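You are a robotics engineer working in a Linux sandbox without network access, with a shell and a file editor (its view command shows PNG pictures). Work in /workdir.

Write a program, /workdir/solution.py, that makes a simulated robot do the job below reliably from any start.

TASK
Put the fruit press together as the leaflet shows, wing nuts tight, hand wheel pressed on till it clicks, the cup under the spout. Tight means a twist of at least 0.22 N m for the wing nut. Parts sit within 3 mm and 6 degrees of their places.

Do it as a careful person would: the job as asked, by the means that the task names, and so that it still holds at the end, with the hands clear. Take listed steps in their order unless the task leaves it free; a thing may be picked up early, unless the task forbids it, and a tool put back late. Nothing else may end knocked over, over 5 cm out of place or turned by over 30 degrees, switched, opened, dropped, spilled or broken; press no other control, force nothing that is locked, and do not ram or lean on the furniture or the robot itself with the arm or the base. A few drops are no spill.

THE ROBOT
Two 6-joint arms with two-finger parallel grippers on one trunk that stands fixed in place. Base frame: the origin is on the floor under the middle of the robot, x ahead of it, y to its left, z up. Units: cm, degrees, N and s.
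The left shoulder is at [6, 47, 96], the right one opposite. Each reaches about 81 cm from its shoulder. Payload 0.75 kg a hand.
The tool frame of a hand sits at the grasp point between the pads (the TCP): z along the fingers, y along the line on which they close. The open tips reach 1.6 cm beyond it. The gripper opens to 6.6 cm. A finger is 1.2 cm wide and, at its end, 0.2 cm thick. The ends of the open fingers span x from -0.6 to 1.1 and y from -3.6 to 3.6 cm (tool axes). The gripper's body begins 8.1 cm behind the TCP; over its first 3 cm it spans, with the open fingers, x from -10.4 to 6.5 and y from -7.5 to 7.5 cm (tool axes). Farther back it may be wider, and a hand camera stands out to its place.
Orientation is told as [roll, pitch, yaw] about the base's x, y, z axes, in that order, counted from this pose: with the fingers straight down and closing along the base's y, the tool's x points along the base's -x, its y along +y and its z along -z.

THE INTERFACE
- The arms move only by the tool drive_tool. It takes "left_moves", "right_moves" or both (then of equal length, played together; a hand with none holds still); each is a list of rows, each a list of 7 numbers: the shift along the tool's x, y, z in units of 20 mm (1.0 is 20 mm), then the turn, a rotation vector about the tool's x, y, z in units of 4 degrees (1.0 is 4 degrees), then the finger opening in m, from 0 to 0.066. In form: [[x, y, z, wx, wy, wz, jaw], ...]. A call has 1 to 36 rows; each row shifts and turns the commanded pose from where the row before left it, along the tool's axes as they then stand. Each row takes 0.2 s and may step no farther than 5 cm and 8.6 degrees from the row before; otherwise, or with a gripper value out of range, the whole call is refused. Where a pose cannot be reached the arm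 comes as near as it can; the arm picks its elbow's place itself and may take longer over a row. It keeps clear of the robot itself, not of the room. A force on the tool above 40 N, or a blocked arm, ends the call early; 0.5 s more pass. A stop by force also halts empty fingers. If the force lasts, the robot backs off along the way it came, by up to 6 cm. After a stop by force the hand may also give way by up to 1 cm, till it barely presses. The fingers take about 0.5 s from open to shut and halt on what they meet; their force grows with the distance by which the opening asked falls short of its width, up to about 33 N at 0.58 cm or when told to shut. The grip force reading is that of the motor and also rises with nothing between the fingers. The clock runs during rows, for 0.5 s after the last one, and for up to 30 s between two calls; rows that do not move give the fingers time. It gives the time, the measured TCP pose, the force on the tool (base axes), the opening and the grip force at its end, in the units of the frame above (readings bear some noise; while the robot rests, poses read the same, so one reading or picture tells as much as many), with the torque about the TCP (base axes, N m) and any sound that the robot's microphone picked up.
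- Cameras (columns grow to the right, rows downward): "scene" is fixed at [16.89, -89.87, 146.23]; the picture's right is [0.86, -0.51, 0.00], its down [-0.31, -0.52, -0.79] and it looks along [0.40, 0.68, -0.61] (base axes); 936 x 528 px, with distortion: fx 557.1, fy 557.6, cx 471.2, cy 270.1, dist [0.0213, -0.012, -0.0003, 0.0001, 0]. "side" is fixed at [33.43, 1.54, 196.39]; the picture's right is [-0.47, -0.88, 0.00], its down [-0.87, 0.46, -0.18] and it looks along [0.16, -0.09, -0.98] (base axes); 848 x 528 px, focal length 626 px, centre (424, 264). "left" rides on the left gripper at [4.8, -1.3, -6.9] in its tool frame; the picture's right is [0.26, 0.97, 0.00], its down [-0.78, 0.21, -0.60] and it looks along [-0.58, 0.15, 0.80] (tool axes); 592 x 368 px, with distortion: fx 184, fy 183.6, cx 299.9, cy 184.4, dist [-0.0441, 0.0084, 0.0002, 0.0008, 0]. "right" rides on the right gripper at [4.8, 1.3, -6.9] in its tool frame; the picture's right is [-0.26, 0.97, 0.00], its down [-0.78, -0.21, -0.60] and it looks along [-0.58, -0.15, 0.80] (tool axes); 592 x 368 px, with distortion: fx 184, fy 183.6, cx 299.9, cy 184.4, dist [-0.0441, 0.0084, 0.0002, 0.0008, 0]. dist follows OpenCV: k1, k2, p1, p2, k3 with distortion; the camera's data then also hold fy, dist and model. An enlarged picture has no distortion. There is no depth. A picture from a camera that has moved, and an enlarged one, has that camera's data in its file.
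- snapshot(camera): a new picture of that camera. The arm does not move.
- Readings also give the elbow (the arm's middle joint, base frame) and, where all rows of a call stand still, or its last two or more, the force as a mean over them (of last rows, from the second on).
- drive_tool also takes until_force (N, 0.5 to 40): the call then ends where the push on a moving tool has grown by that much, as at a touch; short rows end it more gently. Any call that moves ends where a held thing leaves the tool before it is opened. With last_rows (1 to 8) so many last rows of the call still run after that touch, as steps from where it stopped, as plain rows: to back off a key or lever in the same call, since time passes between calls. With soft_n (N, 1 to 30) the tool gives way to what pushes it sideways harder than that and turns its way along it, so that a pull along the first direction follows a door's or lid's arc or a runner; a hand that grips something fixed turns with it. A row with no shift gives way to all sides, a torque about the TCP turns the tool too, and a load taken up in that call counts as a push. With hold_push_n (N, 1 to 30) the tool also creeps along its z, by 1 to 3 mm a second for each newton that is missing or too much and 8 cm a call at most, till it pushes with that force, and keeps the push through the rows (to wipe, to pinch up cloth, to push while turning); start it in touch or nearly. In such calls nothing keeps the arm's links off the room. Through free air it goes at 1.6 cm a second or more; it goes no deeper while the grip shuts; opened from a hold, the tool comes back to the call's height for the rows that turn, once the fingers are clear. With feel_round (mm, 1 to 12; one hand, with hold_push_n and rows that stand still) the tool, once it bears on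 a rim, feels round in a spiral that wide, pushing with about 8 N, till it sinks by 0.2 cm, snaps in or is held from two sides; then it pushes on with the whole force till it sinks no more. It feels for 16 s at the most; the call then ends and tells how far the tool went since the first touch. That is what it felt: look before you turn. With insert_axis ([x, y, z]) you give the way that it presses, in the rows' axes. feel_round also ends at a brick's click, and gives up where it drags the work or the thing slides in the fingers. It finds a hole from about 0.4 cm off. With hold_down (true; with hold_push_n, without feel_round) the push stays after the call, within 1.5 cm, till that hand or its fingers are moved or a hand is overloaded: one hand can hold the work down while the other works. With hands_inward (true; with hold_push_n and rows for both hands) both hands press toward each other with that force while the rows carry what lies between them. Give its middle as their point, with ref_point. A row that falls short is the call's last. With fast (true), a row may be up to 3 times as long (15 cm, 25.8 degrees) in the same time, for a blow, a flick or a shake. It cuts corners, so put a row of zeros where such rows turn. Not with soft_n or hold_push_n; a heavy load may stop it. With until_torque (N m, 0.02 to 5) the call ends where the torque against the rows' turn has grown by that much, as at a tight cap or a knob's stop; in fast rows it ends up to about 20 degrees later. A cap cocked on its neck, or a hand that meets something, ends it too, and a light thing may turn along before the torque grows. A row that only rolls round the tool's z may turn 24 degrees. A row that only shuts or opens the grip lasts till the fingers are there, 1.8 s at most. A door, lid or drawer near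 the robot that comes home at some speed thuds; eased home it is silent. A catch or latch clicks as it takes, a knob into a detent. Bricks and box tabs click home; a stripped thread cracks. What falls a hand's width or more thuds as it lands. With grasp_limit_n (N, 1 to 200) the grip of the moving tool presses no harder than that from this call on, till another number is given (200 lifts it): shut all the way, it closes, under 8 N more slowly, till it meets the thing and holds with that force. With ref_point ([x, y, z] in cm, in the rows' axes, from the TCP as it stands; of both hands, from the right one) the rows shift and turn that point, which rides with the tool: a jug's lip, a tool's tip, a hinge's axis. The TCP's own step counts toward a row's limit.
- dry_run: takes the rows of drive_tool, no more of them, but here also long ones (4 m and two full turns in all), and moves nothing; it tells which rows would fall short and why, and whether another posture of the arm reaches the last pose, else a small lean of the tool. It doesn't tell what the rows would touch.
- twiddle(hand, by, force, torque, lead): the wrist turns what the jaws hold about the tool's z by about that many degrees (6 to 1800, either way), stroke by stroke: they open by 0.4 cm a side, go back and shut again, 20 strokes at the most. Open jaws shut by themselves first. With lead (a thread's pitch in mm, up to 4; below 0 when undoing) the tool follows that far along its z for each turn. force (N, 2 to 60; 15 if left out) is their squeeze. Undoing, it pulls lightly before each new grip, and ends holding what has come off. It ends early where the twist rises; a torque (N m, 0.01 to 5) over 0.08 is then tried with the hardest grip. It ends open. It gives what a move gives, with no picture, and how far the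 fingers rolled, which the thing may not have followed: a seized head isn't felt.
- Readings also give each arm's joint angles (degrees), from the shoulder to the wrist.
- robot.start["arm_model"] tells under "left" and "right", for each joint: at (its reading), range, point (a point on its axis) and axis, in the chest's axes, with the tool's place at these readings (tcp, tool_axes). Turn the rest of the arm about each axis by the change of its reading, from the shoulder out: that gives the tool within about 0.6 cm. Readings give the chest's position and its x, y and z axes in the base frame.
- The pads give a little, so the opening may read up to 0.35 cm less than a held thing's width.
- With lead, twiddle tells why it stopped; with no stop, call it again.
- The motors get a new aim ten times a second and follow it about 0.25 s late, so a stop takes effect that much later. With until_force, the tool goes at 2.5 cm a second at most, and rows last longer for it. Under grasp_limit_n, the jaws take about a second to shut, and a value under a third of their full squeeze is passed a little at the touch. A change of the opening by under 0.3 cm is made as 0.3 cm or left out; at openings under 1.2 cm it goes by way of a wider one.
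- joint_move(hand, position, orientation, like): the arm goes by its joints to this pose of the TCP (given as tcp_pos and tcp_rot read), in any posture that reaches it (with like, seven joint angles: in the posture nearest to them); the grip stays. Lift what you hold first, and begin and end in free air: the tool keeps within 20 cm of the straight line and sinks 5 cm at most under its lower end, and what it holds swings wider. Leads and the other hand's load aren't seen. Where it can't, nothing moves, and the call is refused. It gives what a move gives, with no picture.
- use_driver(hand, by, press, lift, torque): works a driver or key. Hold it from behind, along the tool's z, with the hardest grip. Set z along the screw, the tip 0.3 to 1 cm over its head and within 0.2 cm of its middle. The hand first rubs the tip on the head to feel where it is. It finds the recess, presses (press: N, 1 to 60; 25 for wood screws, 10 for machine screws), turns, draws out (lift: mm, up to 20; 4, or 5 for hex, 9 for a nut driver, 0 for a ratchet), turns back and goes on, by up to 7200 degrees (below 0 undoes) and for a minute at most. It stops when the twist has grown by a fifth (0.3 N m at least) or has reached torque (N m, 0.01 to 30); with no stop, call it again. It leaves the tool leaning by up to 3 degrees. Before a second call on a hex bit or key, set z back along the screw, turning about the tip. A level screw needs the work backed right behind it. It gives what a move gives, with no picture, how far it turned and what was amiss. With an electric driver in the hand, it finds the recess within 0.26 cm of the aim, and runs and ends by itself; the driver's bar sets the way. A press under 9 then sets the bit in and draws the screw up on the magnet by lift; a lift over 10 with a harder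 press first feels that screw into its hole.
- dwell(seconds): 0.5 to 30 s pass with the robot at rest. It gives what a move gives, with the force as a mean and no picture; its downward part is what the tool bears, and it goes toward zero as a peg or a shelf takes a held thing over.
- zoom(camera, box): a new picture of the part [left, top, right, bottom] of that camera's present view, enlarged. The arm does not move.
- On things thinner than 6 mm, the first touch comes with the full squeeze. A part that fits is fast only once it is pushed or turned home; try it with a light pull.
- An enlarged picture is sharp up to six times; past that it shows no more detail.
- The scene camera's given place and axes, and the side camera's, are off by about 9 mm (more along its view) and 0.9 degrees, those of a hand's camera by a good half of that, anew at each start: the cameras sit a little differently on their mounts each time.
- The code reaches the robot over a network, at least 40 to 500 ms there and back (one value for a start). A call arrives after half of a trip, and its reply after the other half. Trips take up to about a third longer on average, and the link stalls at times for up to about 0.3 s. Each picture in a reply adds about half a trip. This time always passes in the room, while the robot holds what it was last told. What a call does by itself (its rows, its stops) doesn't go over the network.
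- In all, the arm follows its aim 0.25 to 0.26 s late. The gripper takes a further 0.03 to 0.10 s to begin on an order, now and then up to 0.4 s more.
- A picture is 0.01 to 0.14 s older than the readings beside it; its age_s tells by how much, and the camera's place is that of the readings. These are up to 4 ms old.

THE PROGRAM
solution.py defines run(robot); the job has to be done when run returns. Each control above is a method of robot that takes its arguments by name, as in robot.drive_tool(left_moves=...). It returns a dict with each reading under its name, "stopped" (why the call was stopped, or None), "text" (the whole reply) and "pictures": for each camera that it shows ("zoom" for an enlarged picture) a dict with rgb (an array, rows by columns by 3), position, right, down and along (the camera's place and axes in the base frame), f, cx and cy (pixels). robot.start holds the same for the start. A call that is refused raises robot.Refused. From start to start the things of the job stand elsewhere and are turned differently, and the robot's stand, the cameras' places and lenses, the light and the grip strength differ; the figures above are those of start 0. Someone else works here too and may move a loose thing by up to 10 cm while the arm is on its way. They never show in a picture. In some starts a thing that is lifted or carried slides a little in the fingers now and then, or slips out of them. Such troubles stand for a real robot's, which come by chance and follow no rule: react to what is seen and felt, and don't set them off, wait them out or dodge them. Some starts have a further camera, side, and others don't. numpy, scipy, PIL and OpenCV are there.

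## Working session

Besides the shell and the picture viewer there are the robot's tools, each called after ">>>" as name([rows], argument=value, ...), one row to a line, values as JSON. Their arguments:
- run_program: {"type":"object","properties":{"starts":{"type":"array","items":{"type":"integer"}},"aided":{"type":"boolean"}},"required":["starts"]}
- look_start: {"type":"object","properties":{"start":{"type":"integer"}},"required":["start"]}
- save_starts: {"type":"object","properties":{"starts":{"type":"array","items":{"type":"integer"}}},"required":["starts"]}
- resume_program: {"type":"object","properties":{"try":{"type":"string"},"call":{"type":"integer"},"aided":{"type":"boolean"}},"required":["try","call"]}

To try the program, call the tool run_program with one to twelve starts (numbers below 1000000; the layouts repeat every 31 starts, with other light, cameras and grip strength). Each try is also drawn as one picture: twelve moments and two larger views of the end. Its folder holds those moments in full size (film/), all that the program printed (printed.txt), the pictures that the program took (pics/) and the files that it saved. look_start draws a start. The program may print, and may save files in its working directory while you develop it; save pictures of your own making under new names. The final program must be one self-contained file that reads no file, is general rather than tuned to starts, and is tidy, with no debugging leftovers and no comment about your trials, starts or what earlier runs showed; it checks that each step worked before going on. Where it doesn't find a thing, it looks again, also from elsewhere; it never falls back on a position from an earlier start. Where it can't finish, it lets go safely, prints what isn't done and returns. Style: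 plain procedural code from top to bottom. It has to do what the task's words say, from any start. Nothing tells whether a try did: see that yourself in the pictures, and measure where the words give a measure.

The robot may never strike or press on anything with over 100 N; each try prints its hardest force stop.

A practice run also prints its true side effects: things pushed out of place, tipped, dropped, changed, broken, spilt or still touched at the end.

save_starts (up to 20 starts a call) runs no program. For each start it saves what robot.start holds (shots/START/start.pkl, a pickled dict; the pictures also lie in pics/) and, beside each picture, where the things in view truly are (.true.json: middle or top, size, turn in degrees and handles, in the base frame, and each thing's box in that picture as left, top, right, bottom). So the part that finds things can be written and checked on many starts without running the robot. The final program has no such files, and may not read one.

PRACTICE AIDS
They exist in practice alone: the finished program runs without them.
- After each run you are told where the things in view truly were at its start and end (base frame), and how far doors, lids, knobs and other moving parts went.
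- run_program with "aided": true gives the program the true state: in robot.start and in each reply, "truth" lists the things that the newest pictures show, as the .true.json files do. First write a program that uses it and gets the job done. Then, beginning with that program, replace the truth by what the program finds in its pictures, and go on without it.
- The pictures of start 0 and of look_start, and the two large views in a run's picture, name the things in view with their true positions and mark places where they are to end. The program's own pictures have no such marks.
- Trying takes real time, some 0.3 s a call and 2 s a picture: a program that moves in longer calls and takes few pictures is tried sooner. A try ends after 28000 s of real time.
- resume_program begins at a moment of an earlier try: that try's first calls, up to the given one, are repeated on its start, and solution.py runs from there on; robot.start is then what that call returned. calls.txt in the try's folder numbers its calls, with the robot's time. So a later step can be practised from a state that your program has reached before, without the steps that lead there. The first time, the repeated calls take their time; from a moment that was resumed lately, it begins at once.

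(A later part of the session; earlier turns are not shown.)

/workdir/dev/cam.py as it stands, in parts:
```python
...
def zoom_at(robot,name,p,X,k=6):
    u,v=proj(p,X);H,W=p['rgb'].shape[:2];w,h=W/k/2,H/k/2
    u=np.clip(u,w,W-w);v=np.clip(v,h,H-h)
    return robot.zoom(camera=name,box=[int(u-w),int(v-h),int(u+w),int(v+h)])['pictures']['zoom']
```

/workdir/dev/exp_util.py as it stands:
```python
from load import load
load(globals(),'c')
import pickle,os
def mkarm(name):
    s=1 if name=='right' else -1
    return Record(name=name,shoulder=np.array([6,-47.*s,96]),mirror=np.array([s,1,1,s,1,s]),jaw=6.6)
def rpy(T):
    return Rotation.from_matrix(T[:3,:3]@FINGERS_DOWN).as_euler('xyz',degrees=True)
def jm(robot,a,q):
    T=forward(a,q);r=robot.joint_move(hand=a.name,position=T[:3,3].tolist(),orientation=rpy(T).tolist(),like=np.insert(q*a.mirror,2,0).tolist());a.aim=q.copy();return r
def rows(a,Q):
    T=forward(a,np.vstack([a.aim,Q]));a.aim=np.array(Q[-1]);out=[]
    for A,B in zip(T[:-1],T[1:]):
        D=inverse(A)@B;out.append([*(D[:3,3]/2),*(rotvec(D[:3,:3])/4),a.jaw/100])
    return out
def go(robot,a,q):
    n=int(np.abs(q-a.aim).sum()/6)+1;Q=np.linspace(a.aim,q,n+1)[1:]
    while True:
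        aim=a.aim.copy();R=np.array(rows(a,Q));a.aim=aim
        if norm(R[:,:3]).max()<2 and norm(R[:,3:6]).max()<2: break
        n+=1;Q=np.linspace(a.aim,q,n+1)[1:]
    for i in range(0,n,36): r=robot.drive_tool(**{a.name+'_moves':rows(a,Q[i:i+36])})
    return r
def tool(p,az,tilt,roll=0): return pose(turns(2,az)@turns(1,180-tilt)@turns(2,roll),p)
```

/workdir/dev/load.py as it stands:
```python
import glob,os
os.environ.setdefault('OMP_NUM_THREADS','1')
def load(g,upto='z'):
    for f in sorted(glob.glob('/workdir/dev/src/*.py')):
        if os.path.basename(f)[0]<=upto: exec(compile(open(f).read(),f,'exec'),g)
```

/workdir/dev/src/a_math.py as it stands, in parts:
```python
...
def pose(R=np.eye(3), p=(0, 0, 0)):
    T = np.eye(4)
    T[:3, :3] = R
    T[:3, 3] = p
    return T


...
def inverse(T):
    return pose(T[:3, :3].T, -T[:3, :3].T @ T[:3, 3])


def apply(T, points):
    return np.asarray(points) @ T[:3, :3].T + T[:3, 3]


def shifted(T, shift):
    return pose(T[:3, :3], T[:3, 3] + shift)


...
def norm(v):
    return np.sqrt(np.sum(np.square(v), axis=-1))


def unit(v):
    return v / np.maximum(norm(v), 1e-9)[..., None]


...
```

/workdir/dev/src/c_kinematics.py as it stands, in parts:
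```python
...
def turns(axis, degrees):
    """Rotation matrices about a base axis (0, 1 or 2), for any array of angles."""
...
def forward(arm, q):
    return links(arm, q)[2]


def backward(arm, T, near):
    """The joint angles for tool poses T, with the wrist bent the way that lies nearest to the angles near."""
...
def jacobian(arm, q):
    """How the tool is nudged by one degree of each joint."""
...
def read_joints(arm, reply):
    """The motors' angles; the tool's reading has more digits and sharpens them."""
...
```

```bash
cd /workdir/dev; python3 - <<'E'
from exp_util import *
np.set_printoptions(suppress=True,linewidth=200,precision=2,sign=' ',floatmode='fixed')
L=pickle.load(open('../runs/011_start0/log.pkl','rb'))
for d,t,q,F,w in L: print('%5.2f %5.1f'%(d,t),q,d-q,'%.1f'%w)
E
```

```text
-3.00   2.2 [-3.07 -2.49 -1.77 -3.34 -2.54 -3.13] [ 0.07 -0.51 -1.23  0.34 -0.46  0.13] 1.7
 0.00   3.1 [ 0.01  0.33  0.65  0.15 -0.45 -0.72] [-0.01 -0.33 -0.65 -0.15  0.45  0.72] 0.8
 0.10   4.0 [ 0.01  0.84  0.70  0.01  0.59 -0.10] [ 0.09 -0.74 -0.60  0.09 -0.49  0.20] 0.7
 0.20   4.9 [ 0.01  0.82  0.79 -0.01  0.27 -0.10] [ 0.19 -0.62 -0.59  0.21 -0.07  0.30] 0.7
 0.30   5.8 [ 0.03  0.84  1.08  0.31 -0.02 -0.07] [ 0.27 -0.54 -0.78 -0.01  0.32  0.37] 0.9
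 0.40   6.6 [ 0.05  1.02  1.07  0.32  0.67  0.02] [ 0.35 -0.62 -0.67  0.08 -0.27  0.38] 1.2
 0.50   7.5 [ 0.24  0.97  1.16  0.31  0.38  0.21] [ 0.26 -0.47 -0.66  0.19  0.12  0.29] 0.7
 0.60   8.3 [ 0.27  1.09  1.25  1.08  0.49  0.20] [ 0.33 -0.49 -0.65 -0.48  0.11  0.40] 0.7
 0.70   9.2 [ 0.27  1.31  1.50  1.20  0.91  0.11] [ 0.43 -0.61 -0.80 -0.50 -0.21  0.59] 0.8
 0.80  10.1 [ 0.54  1.38  1.53  0.58  0.73  0.69] [ 0.26 -0.58 -0.73  0.22  0.07  0.11] 0.7
 0.90  11.0 [ 0.53  1.65  1.47  0.69  1.46  0.77] [ 0.37 -0.75 -0.57  0.21 -0.56  0.13] 0.7
 1.00  11.8 [ 0.71  1.65  1.56  1.05  0.97  0.84] [ 0.29 -0.65 -0.56 -0.05  0.03  0.16] 1.2
 0.80  12.7 [ 0.72  1.66  1.59  1.20  0.79  0.57] [ 0.08 -0.86 -0.79 -0.40  0.01  0.23] 0.7
 0.60  13.6 [ 0.71  1.68  1.58  0.69  0.44  0.51] [-0.11 -1.08 -0.98 -0.09  0.16  0.09] 0.7
 0.40  14.4 [ 0.71  1.66  1.55  0.11  0.58  0.52] [-0.31 -1.26 -1.15  0.29 -0.18 -0.12] 0.7
 0.20  15.3 [ 0.53  1.68  1.37  0.06  0.61  0.46] [-0.33 -1.48 -1.17  0.14 -0.41 -0.26] 0.9
 0.00  16.2 [ 0.29  1.70  1.01  0.06  0.53  0.27] [-0.29 -1.70 -1.01 -0.06 -0.53 -0.27] 0.9
-0.20  17.1 [ 0.05  1.66  0.96  0.09  0.26 -0.11] [-0.25 -1.86 -1.16 -0.29 -0.46 -0.09] 1.3
-0.40  17.9 [-0.17  1.63  0.91  0.19 -0.48 -0.80] [-0.23 -2.03 -1.31 -0.59  0.08  0.40] 0.8
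-0.60  18.8 [-0.24  1.60  0.25 -0.81 -0.14 -0.49] [-0.36 -2.20 -0.85  0.21 -0.46 -0.11] 0.8
-0.80  19.8 [-0.53  1.37  0.24 -0.29 -0.64 -1.09] [-0.27 -2.17 -1.04 -0.51 -0.16  0.29] 0.9
-1.00  20.7 [-0.71  1.05 -0.14 -1.11 -0.95 -1.09] [-0.29 -2.05 -0.86  0.11 -0.05  0.09] 0.8
-1.20  21.6 [-0.74  0.96 -0.23 -1.43 -1.03 -1.10] [-0.46 -2.16 -0.97  0.23 -0.17 -0.10] 0.8
-1.40  22.5 [-1.06  0.97 -0.67 -1.53 -0.67 -1.02] [-0.34 -2.37 -0.73  0.13 -0.73 -0.38] 1.2
-1.60  23.3 [-1.33  0.74 -0.83 -1.51 -1.04 -1.60] [-0.27 -2.34 -0.77 -0.09 -0.56  0.00] 0.9
-1.80  24.2 [-1.54  0.41 -0.86 -1.51 -1.45 -2.02] [-0.26 -2.21 -0.94 -0.29 -0.35  0.22] 0.8
-2.00  25.1 [-1.60 -0.05 -0.90 -2.03 -2.08 -2.03] [-0.40 -1.95 -1.10  0.03  0.08  0.03] 0.7
-2.20  25.9 [-1.94 -0.10 -0.90 -1.94 -2.10 -2.21] [-0.26 -2.10 -1.30 -0.26 -0.10  0.01] 0.8
-2.40  26.8 [-2.16 -0.38 -0.98 -1.91 -2.26 -2.42] [-0.24 -2.02 -1.42 -0.49 -0.14  0.02] 1.0
 1.00  27.7 [ 1.02  1.56  1.07  0.76  1.16  0.76] [-0.02 -0.56 -0.07  0.24 -0.16  0.24] 1.4
-2.00  28.7 [-2.13  0.01 -0.54 -1.52 -1.73 -1.92] [ 0.13 -2.01 -1.46 -0.48 -0.27 -0.08] 0.8
 1.00  29.6 [ 1.08  1.47  1.30  0.69  0.79  0.71] [-0.08 -0.47 -0.30  0.31  0.21  0.29] 0.8
-2.00  30.5 [-2.03  0.13 -0.77 -1.96 -1.67 -1.84] [ 0.03 -2.13 -1.23 -0.04 -0.33 -0.16] 0.9
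-2.00  31.4 [-2.06  0.06 -0.85 -2.22 -1.68 -1.80] [ 0.06 -2.06 -1.15  0.22 -0.32 -0.20] 0.8
-2.00  32.3 [-2.06  0.06 -0.93 -2.22 -1.65 -1.79] [ 0.06 -2.06 -1.07  0.22 -0.35 -0.21] 0.7
```

```bash
cd /workdir; cat > solution.py <<'E'
import sys,time; sys.path.insert(0,'/workdir/dev')
from exp_util import *
def edges(a,q):
    T=forward(a,q);w=T[:3,3]-T[:3,2]*14-a.shoulder;r=np.hypot(w[0],w[1])
    mid=np.array([0,-0.024*r,-0.7,0,-0.15*np.cos(np.radians(q[3]))*np.hypot(*T[:2,2]),0]);band=np.array([.25,.0145*r,.45,.3,.35,.3])
    return np.array([mid-band,mid+band])
def predict(a,c): return np.clip(a.q,c-a.e[1],c-a.e[0])
def tip(a,q): return apply(forward(a,q),a.tip)
def aim_for(a,goal,mode):
    if mode=='S1':
        C=forward(a,a.aim);J=np.linalg.inv(jacobian(a,a.aim))[:,:3];Jt=np.array([(tip(a,a.q+d*.01)-tip(a,a.q))/.01 for d in np.eye(6)]).T;e=goal-tip(a,a.q);t=np.zeros(3)
        for i in range(150): t+=0.6*(e-Jt@(predict(a,a.aim+J@t)-a.q))
        return backward(a,shifted(C,t),a.aim)
    Jt=np.array([(tip(a,a.q+d*.01)-tip(a,a.q))/.01 for d in np.eye(6)]).T;e=goal-tip(a,a.q)
    dq=np.zeros(6);dq[:3]=np.linalg.solve(Jt[:,:3].T@Jt[:,:3]+np.eye(3)*1e-3,Jt[:,:3].T@e)
    small=np.abs(dq)*norm(Jt.T)<0.03
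    return np.where(small,a.q+a.e.mean(0),a.q+dq+np.where(dq>0,a.e[1],a.e[0]))
def run(robot):
    A=[mkarm('right'),mkarm('left')];log=[];rng=np.random.default_rng(0)
    def send(C,n=1):
        r=robot.drive_tool(**{a.name+'_moves':rows(a,np.linspace(a.aim,c,n+1)[1:].tolist()+[c]) for a,c in zip(A,C)})
        for a in A:
            q=read_joints(a,r);d=q-a.q;a.q=q;o=a.aim-q
            for s,m in ((0,d<-.06),(1,d>.06)): a.e[s]=np.where(m,a.e[s]+0.6*(o-a.e[s]),a.e[s])
            a.e[0]=np.minimum(a.e[0],o);a.e[1]=np.maximum(a.e[1],o)
    for rad,tilt,az in ((55,20,0),(66,45,20),(74,70,-15),(77,85,10)):
      for mode in ('S1','S3'):
        for a in A:
            T=tool(a.shoulder+[rad,0,-4],az,tilt);a.T=T;a.tip=apply(inverse(T),T[:3,3]-8*Z)
            q=backward(a,shifted(T,4*Z),np.array([0,0,0,0,50,0]));a.e=edges(a,q);r=jm(robot,a,q+a.e.mean(0));a.q=read_joints(a,r);a.goal=T[:3,3]-8*Z
        send([backward(a,a.T,a.aim)+a.e.mean(0) for a in A],3)
        for ph,n in (('a',4),('b',4),('down',3)):
            if ph=='b':
                for a in A: a.goal=a.goal+np.r_[rng.normal(0,.2,2),-.3]
            for i in range(n):
                if ph=='down':
                    for a in A: a.goal=a.goal-.3*Z
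                send([aim_for(a,a.goal,mode) for a in A])
                log.append((rad,mode,ph,[tip(a,a.q)-a.goal for a in A]))
    pickle.dump(log,open('log.pkl','wb'))
E
```

```text
(no output)
```

>>> run_program(starts=[0], aided=true)

```text
start 0: the program ran to its end; ended at 133 s after 112 calls; force stops 0; side effects: none; picture: runs/012_start0/film.png
truly, at the start (base frame, cm): oak stave middle [60.4, 29.7, 79.3], turned -106.0 degrees; oak stave middle [58.9, 24.7, 79.3], turned -106.0 degrees; oak stave middle [57.5, 19.7, 79.3], turned -106.0 degrees; oak stave middle [56.0, 14.7, 79.3], turned -106.0 degrees; oak stave middle [54.5, 9.8, 79.3], turned -106.0 degrees; oak stave middle [56.0, -29.6, 79.3], turned -90.0 degrees; oak stave middle [56.0, -34.8, 79.3], turned -90.0 degrees; oak stave middle [56.0, -40.0, 79.3], turned -90.0 degrees; oak stave middle [56.0, -45.2, 79.3], turned -90.0 degrees; oak stave middle [56.0, -50.4, 79.3], turned -90.0 degrees; post sleeve middle [46.7, 27.0, 77.0], turned 155.0 degrees; post sleeve middle [39.0, -11.0, 77.0], turned 52.0 degrees; strainer disc middle [41.0, 35.9, 75.5], turned 27.0 degrees; basket hoop middle [76.9, -40.5, 74.7], turned 85.0 degrees; press yoke middle [72.1, 25.0, 79.3], turned 94.0 degrees; enamel juice cup middle [41.2, 4.8, 75.9], turned -101.0 degrees
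truly, at the end (base frame, cm): oak stave middle [60.4, 29.7, 79.3], turned -106.0 degrees; oak stave middle [58.9, 24.7, 79.3], turned -106.0 degrees; oak stave middle [57.5, 19.7, 79.3], turned -106.0 degrees; oak stave middle [56.0, 14.7, 79.3], turned -106.0 degrees; oak stave middle [54.5, 9.8, 79.3], turned -106.0 degrees; oak stave middle [56.0, -29.6, 79.3], turned -90.0 degrees; oak stave middle [56.0, -34.8, 79.3], turned -90.0 degrees; oak stave middle [56.0, -40.0, 79.3], turned -90.0 degrees; oak stave middle [56.0, -45.2, 79.3], turned -90.0 degrees; oak stave middle [56.0, -50.4, 79.3], turned -90.0 degrees; post sleeve middle [46.7, 27.0, 77.0], turned 155.0 degrees; post sleeve middle [39.0, -11.0, 77.0], turned 52.0 degrees; strainer disc middle [41.0, 35.9, 75.5], turned 27.0 degrees; basket hoop middle [76.9, -40.5, 74.7], turned 85.0 degrees; press yoke middle [72.1, 25.0, 79.3], turned 94.0 degrees; enamel juice cup middle [41.2, 4.8, 75.9], turned -101.0 degrees
```

```bash
cd /workdir/dev; cat > /tmp/ctl.py <<'E'
import pickle,numpy as np,sys,itertools
L=pickle.load(open(sys.argv[1],'rb'))
for k,g in itertools.groupby(L,lambda x:x[:2]):
    g=list(g)
    for h in (0,1): print(k,' '.join(('| ' if i and g[i-1][2]!=x[2] else '')+'%.1f,%.1f,%.0f'%tuple(x[3][h]*10) for i,x in enumerate(g)))
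E
python3 /tmp/ctl.py ../runs/012_start0/log.pkl
```

```text
(55, 'S1') 0.4,-0.4,-0 -2.4,0.5,-1 -0.6,-0.0,-1 0.4,-0.0,0 | 0.1,-0.2,1 -0.2,-0.7,-0 0.4,-0.1,1 0.7,0.4,1 | 1.1,0.5,1 0.8,-0.1,1 -1.1,-0.3,-2
(55, 'S1') 0.8,0.2,0 -1.7,0.0,-1 -1.5,-0.1,-0 0.8,-0.1,1 | -0.7,-0.4,-0 -0.1,-0.2,1 0.1,-0.0,-0 1.1,0.2,0 | 0.1,0.5,-0 1.3,0.7,2 -0.5,0.4,-1
(55, 'S3') 0.2,-0.3,1 -2.3,-0.4,-2 0.7,-0.3,-0 -0.5,-0.8,-0 | -1.1,-0.2,-0 1.6,-0.4,1 0.4,1.2,2 1.4,-1.1,1 | 0.1,0.6,-1 -0.5,-1.1,-0 0.4,1.0,-0
(55, 'S3') -0.5,-0.3,0 -0.5,0.7,-1 -0.3,0.2,-1 -0.1,1.4,-0 | -0.4,-0.7,-2 -0.5,-0.5,-0 0.6,0.4,1 -0.3,-0.4,0 | 0.7,0.8,1 1.2,0.6,-0 0.2,-2.2,0
(66, 'S1') 0.4,1.4,-1 -1.2,-1.3,0 0.4,1.1,1 -1.5,0.6,-1 | -0.5,-0.6,-1 -1.3,-0.3,-1 -0.6,-0.1,-1 -0.1,0.0,-0 | 1.9,-0.2,2 0.4,-1.1,1 1.3,0.6,2
(66, 'S1') 0.3,0.6,1 0.5,0.5,-1 -1.4,-0.9,-1 0.1,0.8,-1 | -0.3,0.1,-1 0.1,-1.4,0 -0.1,0.5,0 -0.1,0.1,0 | -0.3,0.5,0 0.4,0.3,1 0.6,0.4,-1
(66, 'S3') -2.3,1.1,-2 -0.5,0.4,-0 0.5,-0.3,1 -0.5,-0.3,0 | -1.0,0.5,-3 3.7,-1.7,4 0.6,-1.9,2 -0.7,-0.5,-2 | -2.3,-0.1,-4 -0.4,0.3,-2 -0.3,0.3,1
(66, 'S3') -1.3,-0.2,-2 -2.2,0.5,-2 -2.1,-0.3,-2 -0.0,-0.2,-1 | 1.1,0.7,2 -1.0,-1.3,-2 2.8,0.5,4 0.9,1.4,-1 | 0.2,1.6,-1 -0.9,-1.0,-2 -1.5,-1.3,-2
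(74, 'S1') 0.2,0.1,-0 -0.8,1.1,-2 0.7,0.9,1 1.1,0.0,2 | 2.2,0.2,5 -0.8,-1.0,-1 0.4,0.3,-0 0.9,0.3,1 | 0.9,0.3,3 -1.6,0.5,-2 -0.5,-1.0,3
(74, 'S1') 0.2,0.5,-0 -0.4,2.2,-3 0.1,1.1,-0 -0.3,-0.3,-0 | 0.3,-1.5,2 -1.4,-0.2,-2 -1.4,-0.6,-4 -0.8,1.3,-0 | 1.6,-1.1,3 0.4,0.2,1 0.1,-0.1,-5
(74, 'S3') -0.4,-0.1,-1 -0.3,-1.0,-0 -0.2,0.0,-1 -0.1,1.2,-0 | 0.5,-1.0,3 -2.1,1.9,-5 2.7,-1.4,5 2.2,-0.6,5 | 0.9,1.8,-2 -0.4,0.2,-1 1.0,0.4,1
(74, 'S3') -1.3,-0.6,1 -1.3,-0.1,-3 0.2,0.0,3 1.1,0.2,5 | -2.0,0.4,-5 -0.2,-0.8,-3 -1.0,0.6,-4 0.1,0.7,-2 | -1.0,-0.2,-10 -1.7,-1.3,-7 -0.9,0.4,-3
(77, 'S1') 0.8,-0.1,-0 -1.0,-0.2,-3 0.2,-0.4,-1 0.2,-0.4,-0 | 1.4,0.0,-1 0.5,0.1,0 0.8,-0.1,3 -1.4,0.6,-3 | 0.3,-1.6,3 -1.1,0.6,-4 -1.3,-0.3,-4
(77, 'S1') 0.9,-0.4,0 -0.3,-2.5,-3 0.5,-0.8,2 0.5,0.2,2 | 1.6,-0.0,4 -0.9,-0.2,-2 -1.9,-0.4,-4 -0.3,2.2,-1 | 1.3,3.9,6 0.3,-0.6,5 -0.1,0.0,-0
(77, 'S3') 0.9,-0.9,4 0.2,-0.7,0 -0.8,-0.2,-2 -0.8,-0.9,-1 | 0.4,-0.3,3 -0.1,0.6,0 0.0,0.2,-0 -0.9,-0.2,2 | -0.3,-0.7,-0 -0.8,1.5,1 1.0,1.8,-1
(77, 'S3') -1.7,-1.4,-4 1.6,-0.1,3 2.1,-0.3,4 -0.2,-0.2,-1 | -0.1,0.7,-0 0.0,0.7,0 -0.4,-0.7,-0 -1.1,-0.2,-2 | -0.8,-0.5,1 1.2,0.3,3 -0.5,1.4,-2
```

```bash
cd /workdir/dev; python3 - <<'E'
from exp_util import *
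np.set_printoptions(suppress=True,linewidth=200,precision=2,sign=' ',floatmode='fixed')
L=pickle.load(open('../runs/009_start0/log.pkl','rb'))
q0=np.array([0,10,70,0,60,0.]);A=[mkarm('right'),mkarm('left')];KP=np.array([43,265,227,10.4,37,10.4])
for h,rng in ((1,range(0,23)),(0,range(37,58))):
  for i in rng:
    tag,t,q,F=L[i];J=jacobian(A[h],q[h]);J[:3]*=180/np.pi/100;tau=-J.T@np.array(F[h])
    print('%4s'%tag[:4],q[h]-q0,tau,q[h]-q0+np.degrees(tau/KP))
  print()
E
```

```text
 big [-0.06  0.44  1.08  0.13  0.03  1.39] [ 0.14 -0.44 -1.16  0.10 -0.74  0.08] [ 0.13  0.34  0.79  0.68 -1.12  1.83]
y.25 [-0.03  0.57  0.90  0.13  0.34  1.80] [ 0.74 -0.91 -2.55  0.27 -1.61  0.06] [ 0.95  0.37  0.25  1.64 -2.14  2.13]
y.25 [-0.04  0.57  0.89  0.10  0.35  1.89] [ 0.03 -0.56 -1.52  0.04 -0.98  0.08] [-0.00  0.45  0.51  0.35 -1.17  2.31]
y.25 [-0.03  0.58  0.84  0.11  0.36  1.90] [-0.31 -0.30 -1.32 -0.05 -0.89  0.06] [-0.44  0.52  0.51 -0.18 -1.02  2.21]
y.25 [-0.04  0.57  0.85 -0.19  0.26  2.46] [ 0.29  0.25 -0.17  0.12 -0.29  0.07] [ 0.36  0.62  0.80  0.47 -0.19  2.84]
y.25 [-0.03  0.59  0.81 -0.21  0.30  2.47] [-0.33  0.30 -0.24 -0.08 -0.38  0.03] [-0.46  0.65  0.75 -0.62 -0.29  2.62]
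y.25 [-0.03  0.60  0.79 -0.21  0.29  2.47] [-0.19 -0.27 -0.48 -0.09 -0.35  0.01] [-0.28  0.54  0.67 -0.68 -0.25  2.50]
y.25 [-0.02  0.59  0.79 -0.21  0.25  2.47] [ 0.21 -0.04 -0.55  0.08 -0.49  0.05] [ 0.26  0.58  0.65  0.22 -0.51  2.73]
y.25 [-0.02  0.59  0.80 -0.21  0.20  2.47] [ 0.03  0.20 -0.47  0.06 -0.50  0.09] [ 0.02  0.63  0.68  0.13 -0.57  2.95]
y.25 [-0.01  0.61  0.76 -0.24  0.27  2.97] [ 0.53 -0.50 -1.28  0.18 -0.79  0.05] [ 0.70  0.50  0.44  0.76 -0.95  3.23]
y.25 [-0.00  0.62  0.75 -0.32  0.36  3.08] [ 0.60 -0.60 -1.06  0.22 -0.66  0.04] [ 0.80  0.49  0.48  0.89 -0.66  3.33]
y.25 [-0.01  0.61  0.77 -0.33  0.18  3.08] [ 0.20 -0.13 -0.47  0.13 -0.38  0.09] [ 0.25  0.58  0.65  0.36 -0.41  3.55]
y.25 [-0.01  0.61  0.77 -0.33  0.18  3.08] [-0.09 -0.49 -0.96  0.03 -0.59  0.03] [-0.14  0.50  0.53 -0.19 -0.73  3.24]
y.25 [-0.02  0.64  0.73 -0.01  0.39  3.08] [ 0.04 -1.00 -2.02  0.06 -1.16  0.03] [ 0.04  0.43  0.21  0.29 -1.40  3.26]
y.25 [-0.02  0.63  0.71 -0.01  0.39  3.08] [-0.20 -0.70 -1.84 -0.08 -1.13 -0.01] [-0.29  0.48  0.25 -0.44 -1.35  3.00]
y.25 [ 0.00  0.64  0.71 -0.18  0.19  3.39] [ 0.13  0.03  0.15  0.07  0.06  0.04] [ 0.18  0.65  0.75  0.19  0.28  3.59]
y.25 [ 0.00  0.64  0.71 -0.18  0.19  3.39] [ 0.13 -0.42 -0.35  0.10 -0.17  0.09] [ 0.18  0.55  0.62  0.35 -0.08  3.88]
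y.25 [ 0.00  0.64  0.71 -0.18  0.19  3.39] [-0.07  0.38  0.05  0.01 -0.17  0.07] [-0.09  0.72  0.72 -0.13 -0.07  3.76]
y.25 [ 0.00  0.66  0.70 -0.18  0.18  3.39] [ 0.53 -0.06 -0.22  0.21 -0.17  0.07] [ 0.71  0.65  0.65  0.98 -0.08  3.75]
y.25 [ 0.01  0.66  0.69 -0.21  0.37  3.76] [ 0.37 -0.31 -1.32  0.14 -0.90  0.05] [ 0.51  0.59  0.35  0.56 -1.02  4.06]
y.25 [ 0.02  0.66  0.68 -0.21  0.33  3.76] [-0.21 -0.42 -1.05 -0.00 -0.62  0.08] [-0.26  0.57  0.42 -0.22 -0.63  4.18]
zero [ 0.02  0.66  0.66 -0.21  0.35  3.76] [ 0.24 -0.50 -1.42  0.10 -0.89  0.04] [ 0.33  0.56  0.30  0.34 -1.04  3.96]
zero [ 0.02  0.68  0.62 -0.21  0.38  3.76] [ 0.03 -0.20 -1.06  0.06 -0.72  0.09] [ 0.05  0.64  0.36  0.13 -0.73  4.24]

tiny [ 1.71  1.13  0.75 -1.42 -0.15  1.94] [ 0.07 -0.25  0.28  0.08  0.33  0.07] [ 1.80  1.08  0.82 -1.00  0.36  2.33]
tiny [ 1.71  1.13  0.74 -1.42 -0.15  1.94] [ 0.11  0.31  0.51  0.04  0.26  0.04] [ 1.86  1.19  0.87 -1.19  0.25  2.16]
 big [ 2.56  1.12  0.75 -4.30  0.24  4.22] [-0.21 -0.60 -0.97 -0.07 -0.48  0.07] [ 2.28  0.99  0.51 -4.69 -0.51  4.58]
rx.1 [ 2.71  1.13  0.70 -4.62  0.28  4.42] [ 0.42 -0.40 -0.55  0.14 -0.24  0.04] [ 3.27  1.05  0.56 -3.86 -0.10  4.65]
rx.1 [ 2.71  1.10  0.70 -4.62  0.30  4.38] [ 0.52 -0.61 -0.87  0.20 -0.40  0.10] [ 3.41  0.96  0.49 -3.51 -0.32  4.93]
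rx.1 [ 2.71  1.10  0.68 -4.62  0.29  4.38] [ 0.27  0.05 -0.57  0.10 -0.45  0.07] [ 3.07  1.11  0.54 -4.09 -0.40  4.74]
rx.1 [ 2.72  1.10  0.68 -4.62  0.30  4.38] [ 0.66 -0.36 -0.60  0.19 -0.28  0.05] [ 3.59  1.02  0.52 -3.57 -0.13  4.63]
rx.1 [ 2.72  1.09  0.68 -4.62  0.27  4.38] [ 0.33 -0.36 -0.62  0.09 -0.30  0.02] [ 3.16  1.01  0.53 -4.10 -0.19  4.49]
rx.1 [ 2.73  1.08  0.68 -4.62  0.27  4.38] [ 0.04  0.04 -0.38  0.00 -0.27  0.06] [ 2.79  1.09  0.58 -4.60 -0.14  4.73]
rx.1 [ 2.74  1.08  0.67 -4.63  0.27  4.39] [ 0.70 -0.53 -0.67  0.20 -0.31  0.02] [ 3.67  0.96  0.50 -3.52 -0.20  4.52]
rx.1 [ 3.20  1.08  0.57 -5.69  0.87  5.31] [ 0.64 -1.23 -2.40  0.11 -1.38  0.05] [ 4.05  0.81 -0.04 -5.10 -1.27  5.58]
rx.1 [ 3.21  1.10  0.50 -5.69  0.90  5.31] [ 0.38 -0.86 -1.80  0.03 -1.06  0.05] [ 3.71  0.91  0.04 -5.50 -0.74  5.59]
rx.1 [ 3.34  1.11  0.48 -6.07  0.61  5.52] [ 0.41  0.06  0.38  0.14  0.20  0.03] [ 3.88  1.12  0.58 -5.30  0.92  5.70]
rx.1 [ 3.36  1.11  0.48 -6.12  0.57  5.51] [-0.10  0.49  0.77  0.02  0.35  0.03] [ 3.24  1.21  0.67 -6.01  1.11  5.66]
rx.1 [ 3.36  1.11  0.48 -6.12  0.57  5.51] [ 0.36  0.45  0.39  0.14  0.07  0.06] [ 3.85  1.20  0.58 -5.33  0.68  5.84]
rx.1 [ 3.37  1.11  0.48 -6.12  0.57  5.51] [ 0.33  0.06  0.34  0.13  0.18  0.05] [ 3.82  1.12  0.56 -5.41  0.85  5.80]
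rx.1 [ 3.37  1.11  0.48 -6.12  0.57  5.51] [ 0.43 -0.04  0.08  0.16  0.01  0.06] [ 3.95  1.10  0.50 -5.24  0.58  5.84]
rx.1 [ 3.38  1.11  0.48 -6.12  0.57  5.52] [ 0.25  0.20  0.01  0.09 -0.14  0.02] [ 3.72  1.15  0.48 -5.61  0.36  5.62]
rx.1 [ 3.41  1.11  0.46 -6.56  0.55  6.13] [ 0.38 -0.16 -0.72  0.07 -0.47  0.03] [ 3.92  1.08  0.27 -6.19 -0.18  6.28]
back [ 3.96  1.12  0.37 -6.89  0.77  6.81] [-0.25 -0.46 -0.88 -0.14 -0.50 -0.05] [ 3.63  1.02  0.15 -7.66 -0.01  6.55]
back [ 4.09  1.10  0.37 -6.92  0.69  6.92] [-0.44  0.28  0.40 -0.12  0.15 -0.04] [ 3.51  1.16  0.47 -7.58  0.92  6.68]
```

```bash
cd /workdir/dev; python3 - <<'E'
from exp_util import *
np.set_printoptions(suppress=True,linewidth=200,precision=2,sign=' ',floatmode='fixed')
L=pickle.load(open('../runs/010_start0/log.pkl','rb'))
q0=np.array([0,10,70,0,100,0.]);a=mkarm('right');y=z=0;T0=forward(a,q0)
for i,(tag,t,q,F) in enumerate(L):
    dy,dz={'big':(10,2),'+':(.15,.07),'-':(-.15,-.07)}.get(tag) or (float(tag[1:])*10,float(tag[1:])*4);y+=dy;z+=dz
    C=shifted(T0,[0,y/10,0]);g=gap(C,forward(a,q[0]))
    if i<4 or i>43: print('%5s'%tag,'%.1f'%(t-L[i-1][1]),backward(a,C,q0)-q[0],g[:3]*10,g[3:])
E
cat ../runs/012_start0/calls.txt | sed -n 1,12p
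```

```text
  big -60.0 [ 0.19 -1.53 -0.14  0.18 -0.08  0.47] [  2.93  -1.92 -11.60] [-0.21  1.75  0.25]
    + 0.9 [ 0.20 -1.51 -0.17  0.17 -0.07  0.48] [  2.82  -1.98 -11.58] [-0.20  1.74  0.25]
    + 0.9 [ 0.21 -1.48 -0.23  0.17 -0.04  0.40] [  2.70  -2.04 -11.69] [-0.20  1.75  0.16]
    + 0.9 [ 0.22 -1.48 -0.25  0.16 -0.08  0.41] [  2.51  -2.09 -11.81] [-0.20  1.81  0.16]
    - 0.9 [-0.13 -1.11 -0.45  0.17  0.04  0.05] [  1.50   0.37 -10.19] [-0.21  1.52  0.15]
 s0.1 0.9 [ 0.02 -1.10 -0.46  0.17  0.04  0.20] [  1.50  -0.72 -10.19] [-0.21  1.52  0.14]
 s0.1 0.8 [ 0.16 -1.09 -0.48  0.17  0.04  0.34] [  1.41  -1.72 -10.19] [-0.21  1.53  0.14]
 s0.1 0.9 [ 0.23 -1.09 -0.50  0.18  0.04  0.39] [  1.41  -2.21 -10.28] [-0.22  1.54  0.13]
 s0.1 0.9 [ 0.16 -1.04 -0.52  0.17  0.02  0.33] [  1.14  -1.71 -10.09] [-0.22  1.54  0.14]
s0.15 0.8 [ 0.24 -1.05 -0.53  0.16 -0.02  0.42] [  1.04  -2.23 -10.16] [-0.21  1.59  0.15]
s0.15 0.9 [ 0.19 -1.04 -0.55  0.17 -0.06  0.35] [  0.83  -1.91 -10.18] [-0.23  1.64  0.13]
s0.15 0.9 [ 0.16 -1.01 -0.50  0.15 -0.06  0.34] [ 0.87 -1.63 -9.73] [-0.22  1.56  0.15]
s0.15 0.8 [ 0.21 -1.00 -0.55  0.16 -0.05  0.37] [ 0.79 -2.01 -9.92] [-0.23  1.59  0.14]
 s0.2 1.1 [ 0.27 -0.98 -0.58  0.16 -0.10  0.49] [ 0.50 -2.41 -9.89] [-0.24  1.65  0.20]
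 s0.2 0.9 [ 0.19 -0.91 -0.60  0.16 -0.12  0.44] [ 0.21 -1.90 -9.52] [-0.25  1.62  0.23]
 s0.2 0.8 [ 0.21 -0.92 -0.61  0.19 -0.09  0.45] [ 0.37 -2.12 -9.62] [-0.29  1.60  0.21]
 s0.2 0.9 [ 0.21 -0.89 -0.60  0.19 -0.12  0.39] [ 0.20 -2.12 -9.41] [-0.29  1.60  0.15]
 s0.3 0.9 [ 0.18 -0.83 -0.67  0.20 -0.21  0.43] [-0.40 -1.99 -9.32] [-0.32  1.69  0.22]
 s0.3 0.8 [ 0.26 -0.78 -0.72  0.19 -0.15  0.48] [-0.40 -2.50 -9.21] [-0.31  1.63  0.19]
 s0.3 0.9 [ 0.43 -0.72 -0.79  0.19 -0.13  0.58] [-0.51 -3.79 -9.12] [-0.33  1.61  0.12]
 s0.3 0.9 [ 0.32 -0.68 -0.80  0.18 -0.13  0.58] [-0.71 -3.00 -8.92] [-0.32  1.59  0.23]
 s0.5 0.9 [ 0.37 -0.54 -0.97  0.16 -0.06  0.60] [-1.18 -3.32 -8.79] [-0.32  1.55  0.21]
 s0.5 0.9 [ 0.27 -0.44 -0.99  0.13 -0.04  0.50] [-1.37 -2.57 -8.18] [-0.30  1.44  0.21]
 s0.5 1.0 [ 0.22 -0.42 -1.01  0.11 -0.02  0.47] [-1.43 -2.20 -8.20] [-0.30  1.43  0.23]
 s0.5 0.9 [ 0.28 -0.44 -0.99  0.10  0.02  0.49] [-1.14 -2.51 -8.23] [-0.30  1.39  0.20]
   s1 0.9 [ 0.27 -0.22 -1.32  0.13  0.07  0.53] [-2.23 -2.81 -8.30] [-0.37  1.42  0.24]
   s1 0.9 [ 0.22 -0.38 -0.92  0.12 -0.09  0.49] [-1.38 -2.31 -7.49] [-0.38  1.35  0.24]
   s1 0.9 [ 0.32 -0.50 -0.73  0.12 -0.18  0.56] [-0.70 -2.99 -7.39] [-0.41  1.36  0.22]
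   s1 0.8 [ 0.33 -0.35 -0.93  0.13 -0.22  0.59] [-1.58 -3.30 -7.28] [-0.48  1.43  0.23]
1 2.0 s joint_move
2 3.9 s joint_move
3 5.4 s drive_tool
4 6.5 s drive_tool
5 7.5 s drive_tool
6 8.6 s drive_tool
7 9.7 s drive_tool
8 10.8 s drive_tool
9 11.8 s drive_tool
10 13.0 s drive_tool
11 14.1 s drive_tool
12 15.1 s drive_tool
```

```bash
cd /workdir; cat > solution.py <<'E'
import sys,time; sys.path.insert(0,'/workdir/dev')
from exp_util import *
def run(robot):
    A=[mkarm('right'),mkarm('left')];log=[]
    for a,(rad,tilt,az) in zip(A,((66,45,20),(75,75,-15))):
        a.C=tool(a.shoulder+[rad,0,2],az,tilt);r=jm(robot,a,backward(a,a.C,np.array([0,0,0,0,50,0])));a.tip=apply(inverse(a.C),a.C[:3,3]-8*Z)
    def step(d,n,tag):
        for a in A: a.C=shifted(a.C,d)
        r=robot.drive_tool(**{a.name+'_moves':[[*(a.C[:3,:3].T@d/2/n),0,0,0,.066]]*n for a in A})
        log.append((tag,[backward(a,a.C,a.aim)-read_joints(a,r) for a in A],[apply(forward(a,read_joints(a,r)),a.tip)-apply(a.C,a.tip) for a in A]))
    step(-2*Z,3,'z-20')
    for i in range(10): step(-.15*Z,1,'z-1.5')
    for i in range(5): step(-.5*Z,4,'z-5')
    for i in range(12): step(.06*X,1,'x+.6')
    for i in range(14): step(-.08*X,1,'x-.8')
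    for i in range(5): step(-.4*Z,3,'z-4')
    pickle.dump(log,open('log.pkl','wb'))
E
```

```text
(no output)
```

>>> run_program(starts=[0], aided=true)

```text
start 0: the program ran to its end; ended at 52 s after 49 calls; force stops 0; side effects: none; picture: runs/013_start0/film.png
truly, at the start (base frame, cm): oak stave middle [60.4, 29.7, 79.3], turned -106.0 degrees; oak stave middle [58.9, 24.7, 79.3], turned -106.0 degrees; oak stave middle [57.5, 19.7, 79.3], turned -106.0 degrees; oak stave middle [56.0, 14.7, 79.3], turned -106.0 degrees; oak stave middle [54.5, 9.8, 79.3], turned -106.0 degrees; oak stave middle [56.0, -29.6, 79.3], turned -90.0 degrees; oak stave middle [56.0, -34.8, 79.3], turned -90.0 degrees; oak stave middle [56.0, -40.0, 79.3], turned -90.0 degrees; oak stave middle [56.0, -45.2, 79.3], turned -90.0 degrees; oak stave middle [56.0, -50.4, 79.3], turned -90.0 degrees; post sleeve middle [46.7, 27.0, 77.0], turned 155.0 degrees; post sleeve middle [39.0, -11.0, 77.0], turned 52.0 degrees; strainer disc middle [41.0, 35.9, 75.5], turned 27.0 degrees; basket hoop middle [76.9, -40.5, 74.7], turned 85.0 degrees; press yoke middle [72.1, 25.0, 79.3], turned 94.0 degrees; enamel juice cup middle [41.2, 4.8, 75.9], turned -101.0 degrees
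truly, at the end (base frame, cm): oak stave middle [60.4, 29.7, 79.3], turned -106.0 degrees; oak stave middle [58.9, 24.7, 79.3], turned -106.0 degrees; oak stave middle [57.5, 19.7, 79.3], turned -106.0 degrees; oak stave middle [56.0, 14.7, 79.3], turned -106.0 degrees; oak stave middle [54.5, 9.8, 79.3], turned -106.0 degrees; oak stave middle [56.0, -29.6, 79.3], turned -90.0 degrees; oak stave middle [56.0, -34.8, 79.3], turned -90.0 degrees; oak stave middle [56.0, -40.0, 79.3], turned -90.0 degrees; oak stave middle [56.0, -45.2, 79.3], turned -90.0 degrees; oak stave middle [56.0, -50.4, 79.3], turned -90.0 degrees; post sleeve middle [46.7, 27.0, 77.0], turned 155.0 degrees; post sleeve middle [39.0, -11.0, 77.0], turned 52.0 degrees; strainer disc middle [41.0, 35.9, 75.5], turned 27.0 degrees; basket hoop middle [76.9, -40.5, 74.7], turned 85.0 degrees; press yoke middle [72.1, 25.0, 79.3], turned 94.0 degrees; enamel juice cup middle [41.2, 4.8, 75.9], turned -101.0 degrees
```

```bash
cd /workdir/dev; python3 - <<'E'
from exp_util import *
L=pickle.load(open('../runs/013_start0/log.pkl','rb'))
f=lambda v,k:' '.join(k%x for x in v)
for tag,q,e in L: print('%5s'%tag,'|'.join(f(q[h][[1,2,4]],'%.2f')+' : '+f(e[h]*10,'%.1f') for h in (0,1)))
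E
```

```text
 z-20 -0.41 -0.34 -0.29 : -3.4 -1.7 -8.0|-0.49 -0.36 -0.29 : -2.6 -0.9 -9.6
z-1.5 -0.44 -0.31 -0.19 : -3.0 -1.8 -7.9|-0.69 -0.36 -0.33 : -3.2 -0.8 -12.5
z-1.5 -0.38 -0.60 -0.01 : -3.6 -1.9 -8.9|-0.58 -0.44 -0.33 : -3.0 -0.8 -11.2
z-1.5 -0.46 -0.43 -0.02 : -2.9 -1.8 -8.6|-0.47 -0.44 -0.33 : -2.9 -0.8 -9.9
z-1.5 -0.57 -0.26 -0.09 : -2.7 -1.6 -8.9|-0.44 -0.33 -0.30 : -2.5 -0.6 -8.8
z-1.5 -0.57 -0.11 -0.28 : -2.7 -1.8 -8.2|-0.42 -0.38 -0.36 : -2.7 -0.1 -8.8
z-1.5 -0.51 -0.61 -0.07 : -4.2 -1.4 -10.6|-0.58 -0.29 -0.28 : -3.1 -0.1 -10.9
z-1.5 -0.50 -0.48 -0.26 : -4.4 -1.4 -10.0|-0.59 -0.25 -0.29 : -3.1 -0.5 -10.8
z-1.5 -0.52 -0.35 -0.28 : -3.8 -1.5 -9.2|-0.72 -0.26 -0.25 : -2.5 0.1 -11.6
z-1.5 -0.60 -0.25 -0.22 : -3.3 -1.6 -9.4|-0.70 -0.24 -0.23 : -2.5 0.1 -11.2
z-1.5 -0.74 -0.06 -0.28 : -2.9 -1.6 -9.8|-0.73 -0.16 -0.21 : -2.4 0.3 -11.2
  z-5 -0.65 -0.03 -0.18 : -2.2 -1.5 -8.3|-0.79 -0.05 -0.16 : -2.4 0.5 -11.6
  z-5 -0.45 -0.47 -0.07 : -3.7 -1.3 -8.9|-0.54 0.02 -0.06 : -1.7 0.6 -7.7
  z-5 -0.52 -0.44 0.03 : -3.3 -1.6 -9.3|-0.71 -0.14 -0.03 : -2.4 0.8 -10.8
  z-5 -0.67 -0.19 -0.20 : -3.3 -1.3 -9.7|-0.62 -0.38 0.06 : -2.9 1.1 -11.2
  z-5 -0.74 -0.13 -0.04 : -2.7 -1.6 -9.8|-0.32 -0.67 -0.06 : -3.1 0.8 -9.0
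 x+.6 -0.67 -0.34 0.05 : -3.3 -1.5 -10.3|-0.39 -0.98 -0.10 : -4.3 1.0 -12.2
 x+.6 -0.68 -0.60 0.10 : -4.4 -1.3 -12.0|-0.50 -1.28 -0.12 : -6.1 1.1 -16.4
 x+.6 -0.57 -0.81 0.14 : -5.1 -1.1 -12.2|-0.50 -1.26 -0.20 : -6.3 0.9 -16.5
 x+.6 -0.46 -1.06 0.18 : -6.0 -1.0 -12.6|-0.35 -1.54 -0.19 : -6.8 0.8 -16.3
 x+.6 -0.56 -1.34 0.24 : -7.4 -0.8 -15.5|-0.35 -1.52 -0.25 : -6.7 0.6 -16.2
 x+.6 -0.55 -1.49 0.21 : -8.2 -0.7 -16.5|-0.48 -1.28 -0.27 : -6.3 0.8 -16.3
 x+.6 -0.80 -1.03 0.11 : -6.7 -1.2 -16.4|-0.67 -0.98 -0.27 : -5.9 0.7 -16.9
 x+.6 -0.68 -1.23 0.20 : -7.1 -1.2 -16.2|-0.58 -1.06 -0.20 : -5.9 1.0 -16.4
 x+.6 -0.56 -1.45 0.29 : -7.6 -1.2 -16.2|-0.51 -1.29 -0.16 : -6.3 1.3 -17.0
 x+.6 -0.64 -1.30 0.24 : -7.2 -1.5 -16.2|-0.68 -0.84 -0.17 : -5.3 1.1 -16.2
 x+.6 -0.71 -1.19 0.18 : -7.0 -1.4 -16.4|-0.69 -1.00 -0.19 : -5.7 1.3 -17.2
 x+.6 -0.59 -1.38 0.21 : -7.6 -1.6 -16.4|-0.54 -1.23 -0.21 : -6.2 1.2 -16.9
 x-.8 -0.78 -1.00 0.05 : -6.8 -1.5 -16.3|-0.79 -0.73 -0.16 : -5.2 1.2 -16.9
 x-.8 -0.98 -0.64 -0.08 : -5.9 -1.5 -16.2|-0.98 -0.28 -0.12 : -4.2 0.7 -16.2
 x-.8 -1.15 -0.51 -0.00 : -5.4 -1.7 -17.2|-1.23 0.20 -0.08 : -2.7 1.1 -15.5
 x-.8 -1.37 -0.35 -0.00 : -5.1 -1.1 -18.5|-1.42 0.31 -0.07 : -2.7 1.0 -17.0
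 x-.8 -1.50 -0.54 0.05 : -6.2 -0.7 -21.1|-1.60 0.50 -0.06 : -2.7 0.9 -18.3
 x-.8 -1.66 -0.37 -0.04 : -6.0 -0.4 -21.9|-1.87 0.61 0.01 : -2.9 0.8 -20.9
 x-.8 -1.83 -0.37 0.01 : -6.3 -0.4 -23.7|-2.02 0.45 0.02 : -3.9 0.7 -24.2
 x-.8 -1.99 -0.07 -0.12 : -5.6 -0.4 -23.7|-2.22 0.86 0.05 : -3.2 0.7 -24.2
 x-.8 -2.20 0.02 -0.12 : -5.6 -0.3 -25.4|-2.43 0.86 0.05 : -3.7 0.3 -26.8
 x-.8 -2.30 -0.12 0.00 : -6.2 0.1 -27.3|-2.61 0.47 0.06 : -5.2 0.5 -31.5
 x-.8 -2.35 -0.34 0.11 : -6.9 0.3 -29.0|-2.71 0.53 0.06 : -5.4 0.2 -32.4
 x-.8 -2.35 -0.20 0.01 : -6.6 0.3 -28.3|-2.58 0.34 0.06 : -5.7 0.4 -32.1
 x-.8 -2.51 -0.01 -0.01 : -6.1 0.2 -28.8|-2.58 0.41 0.07 : -5.4 0.2 -31.5
 x-.8 -2.38 -0.13 0.02 : -6.4 0.3 -28.1|-2.66 0.42 0.08 : -5.5 0.2 -32.4
  z-4 -2.07 -0.08 -0.13 : -6.1 0.3 -24.6|-2.20 -0.07 -0.03 : -6.2 -0.1 -29.7
  z-4 -1.72 -0.26 -0.15 : -6.3 0.9 -21.7|-1.80 -0.08 0.12 : -5.7 0.3 -25.1
  z-4 -1.42 -0.25 -0.18 : -5.9 0.4 -18.5|-1.37 -0.05 0.11 : -5.0 0.4 -20.0
  z-4 -1.16 -0.24 -0.14 : -5.0 0.5 -15.4|-0.99 -0.08 0.08 : -3.6 0.7 -14.5
  z-4 -0.81 -0.09 -0.22 : -3.8 0.4 -10.7|-0.60 -0.12 0.17 : -3.1 0.7 -10.2
```

```bash
cd /workdir; cat > solution.py <<'E'
import sys,time; sys.path.insert(0,'/workdir/dev')
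from exp_util import *
from cam import zoom_at
def run(robot):
    R,L=mkarm('right'),mkarm('left');out={'g':[],'h':[],'c':[]}
    jm(robot,L,np.array([-10,-40,110,0,70,0.]));jm(robot,R,np.array([40,-10,90,0,60,0.]))
    P={c:robot.snapshot(camera=c)['pictures'][c] for c in ('scene','side')}
    def to(T,a=R):
        go(robot,a,backward(a,T,a.aim));return robot.dwell(seconds=1)
    eye=np.array(P['side']['position']);p=np.array([48,-18,104.]);v=unit(eye-p)
    z=unit(np.cross(np.cross(v,[.8,.6,0]),v))
    for roll in (0,90,-90):
        T=pose(np.array([-v,np.cross(z,-v),z]).T@turns(2,roll),p)
        for jaw in (6.6,2,0) if roll==0 else (6.6,):
            R.jaw=jaw;r=to(T);robot.drive_tool(right_moves=rows(R,[R.aim]*5));r=robot.dwell(seconds=.5)
            out['g'].append(dict(r=r,q=read_joints(R,r),jaw=r['right_finger_gap'],side=zoom_at(robot,'side',P['side'],p-4*z,6),wide=zoom_at(robot,'side',P['side'],p-14*z,2.6),scene=zoom_at(robot,'scene',P['scene'],p-6*z,5),hand=robot.snapshot(camera='right')['pictures']['right']))
    r=to(tool([50,-35,104],10,10,0))
    for jaw in (6.6,4,2,1,0):
        R.jaw=jaw;robot.drive_tool(right_moves=rows(R,[R.aim]*5));r=robot.dwell(seconds=.5)
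        out['h'].append(dict(jaw=r['right_finger_gap'],hand=robot.snapshot(camera='right')['pictures']['right']))
    R.jaw=6.6
    for name,tgt,T,via in (('wheel',[44,-50,76],tool([44,-51,84],0,0,0),8),('hoop',[76.9,-40.5,75],tool([70,-44,84],5,50,0),12),('pock',[60,-10,81],tool([55,-12,89],35,30,0),14),('post',[60,-19.8,93],tool([55,-22,98],30,30,0),8),('nut',[71,-16,75],tool([68,-22,84],25,50,0),22)):
        to(shifted(T,via*Z));r=to(T);ph=robot.snapshot(camera='right')['pictures']['right']
        out['c'].append(dict(name=name,hand=ph,z=zoom_at(robot,'right',ph,tgt,3)));to(shifted(T,via*Z))
    pickle.dump(out,open('log.pkl','wb'))
E
cd dev; python3 - <<'E'
import pickle,tri,numpy as np,inspect
print(inspect.getsource(tri)[:900])
P,obs=pickle.load(open('m2.pkl','rb'))
for b in obs[0][1]: print(b.name,b.T[:3,3].round(1))
E
```

```text
import pickle,numpy as np
def ray(p,u,v):
    d=p['along']+p['right']*(u-p['cx'])/p['f']+p['down']*(v-p['cy'])/p['f'];return np.array(p['position']),d/np.linalg.norm(d)
def tri(*obs):
    A=np.zeros((3,3));b=np.zeros(3)
    for p,u,v in obs:
        o,d=ray(p,u,v);M=np.eye(3)-np.outer(d,d);A+=M;b+=M@o
    return np.linalg.solve(A,b)
def onz(p,u,v,z):
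    o,d=ray(p,u,v);return o+d*(z-o[2])/d[2]

stave [60.4 29.7 74.8]
stave [58.8 24.7 74.8]
stave [57.5 19.7 74.8]
stave [56.  14.7 74.8]
stave [54.5  9.8 74.8]
stave [ 56.  -29.6  74.8]
stave [ 56.  -34.8  74.8]
stave [ 56.  -40.   74.8]
stave [ 56.  -45.2  74.8]
stave [ 56.  -50.4  74.8]
sleeve [46.7 27.  74. ]
sleeve [ 39.  -10.9  74. ]
disc [41.  35.9 74. ]
hoop [ 76.9 -40.5  74. ]
yoke [72.1 25.  74. ]
cup [41.2  4.7 74. ]
rack [57.5 19.7 74. ]
rack [ 56. -40.  74.]
base [ 60. -10.  74.]
wheel [ 44.  -51.1  74. ]
```

```bash
cd /workdir/dev; python3 - <<'E'
import pickle,tri,numpy as np
p=pickle.load(open('../shots/0/start.pkl','rb'))['pictures']['side']
print(tri.onz(p,424,171,75),tri.onz(p,321,368,75),tri.onz(p,633,207,75))
E
cd ..; sed -i "s/('nut',\[71,-16,75\],tool(\[68,-22,84\],25,50,0),22)/('nut',[45,17.5,75],tool([43,13,86],58,45,0),22)/" solution.py
```

```text
[ 70.2351324  -17.98948566  75.        ] [44.63932268 17.92404261 75.        ] [ 43.8902589  -51.50675236  75.        ]
```

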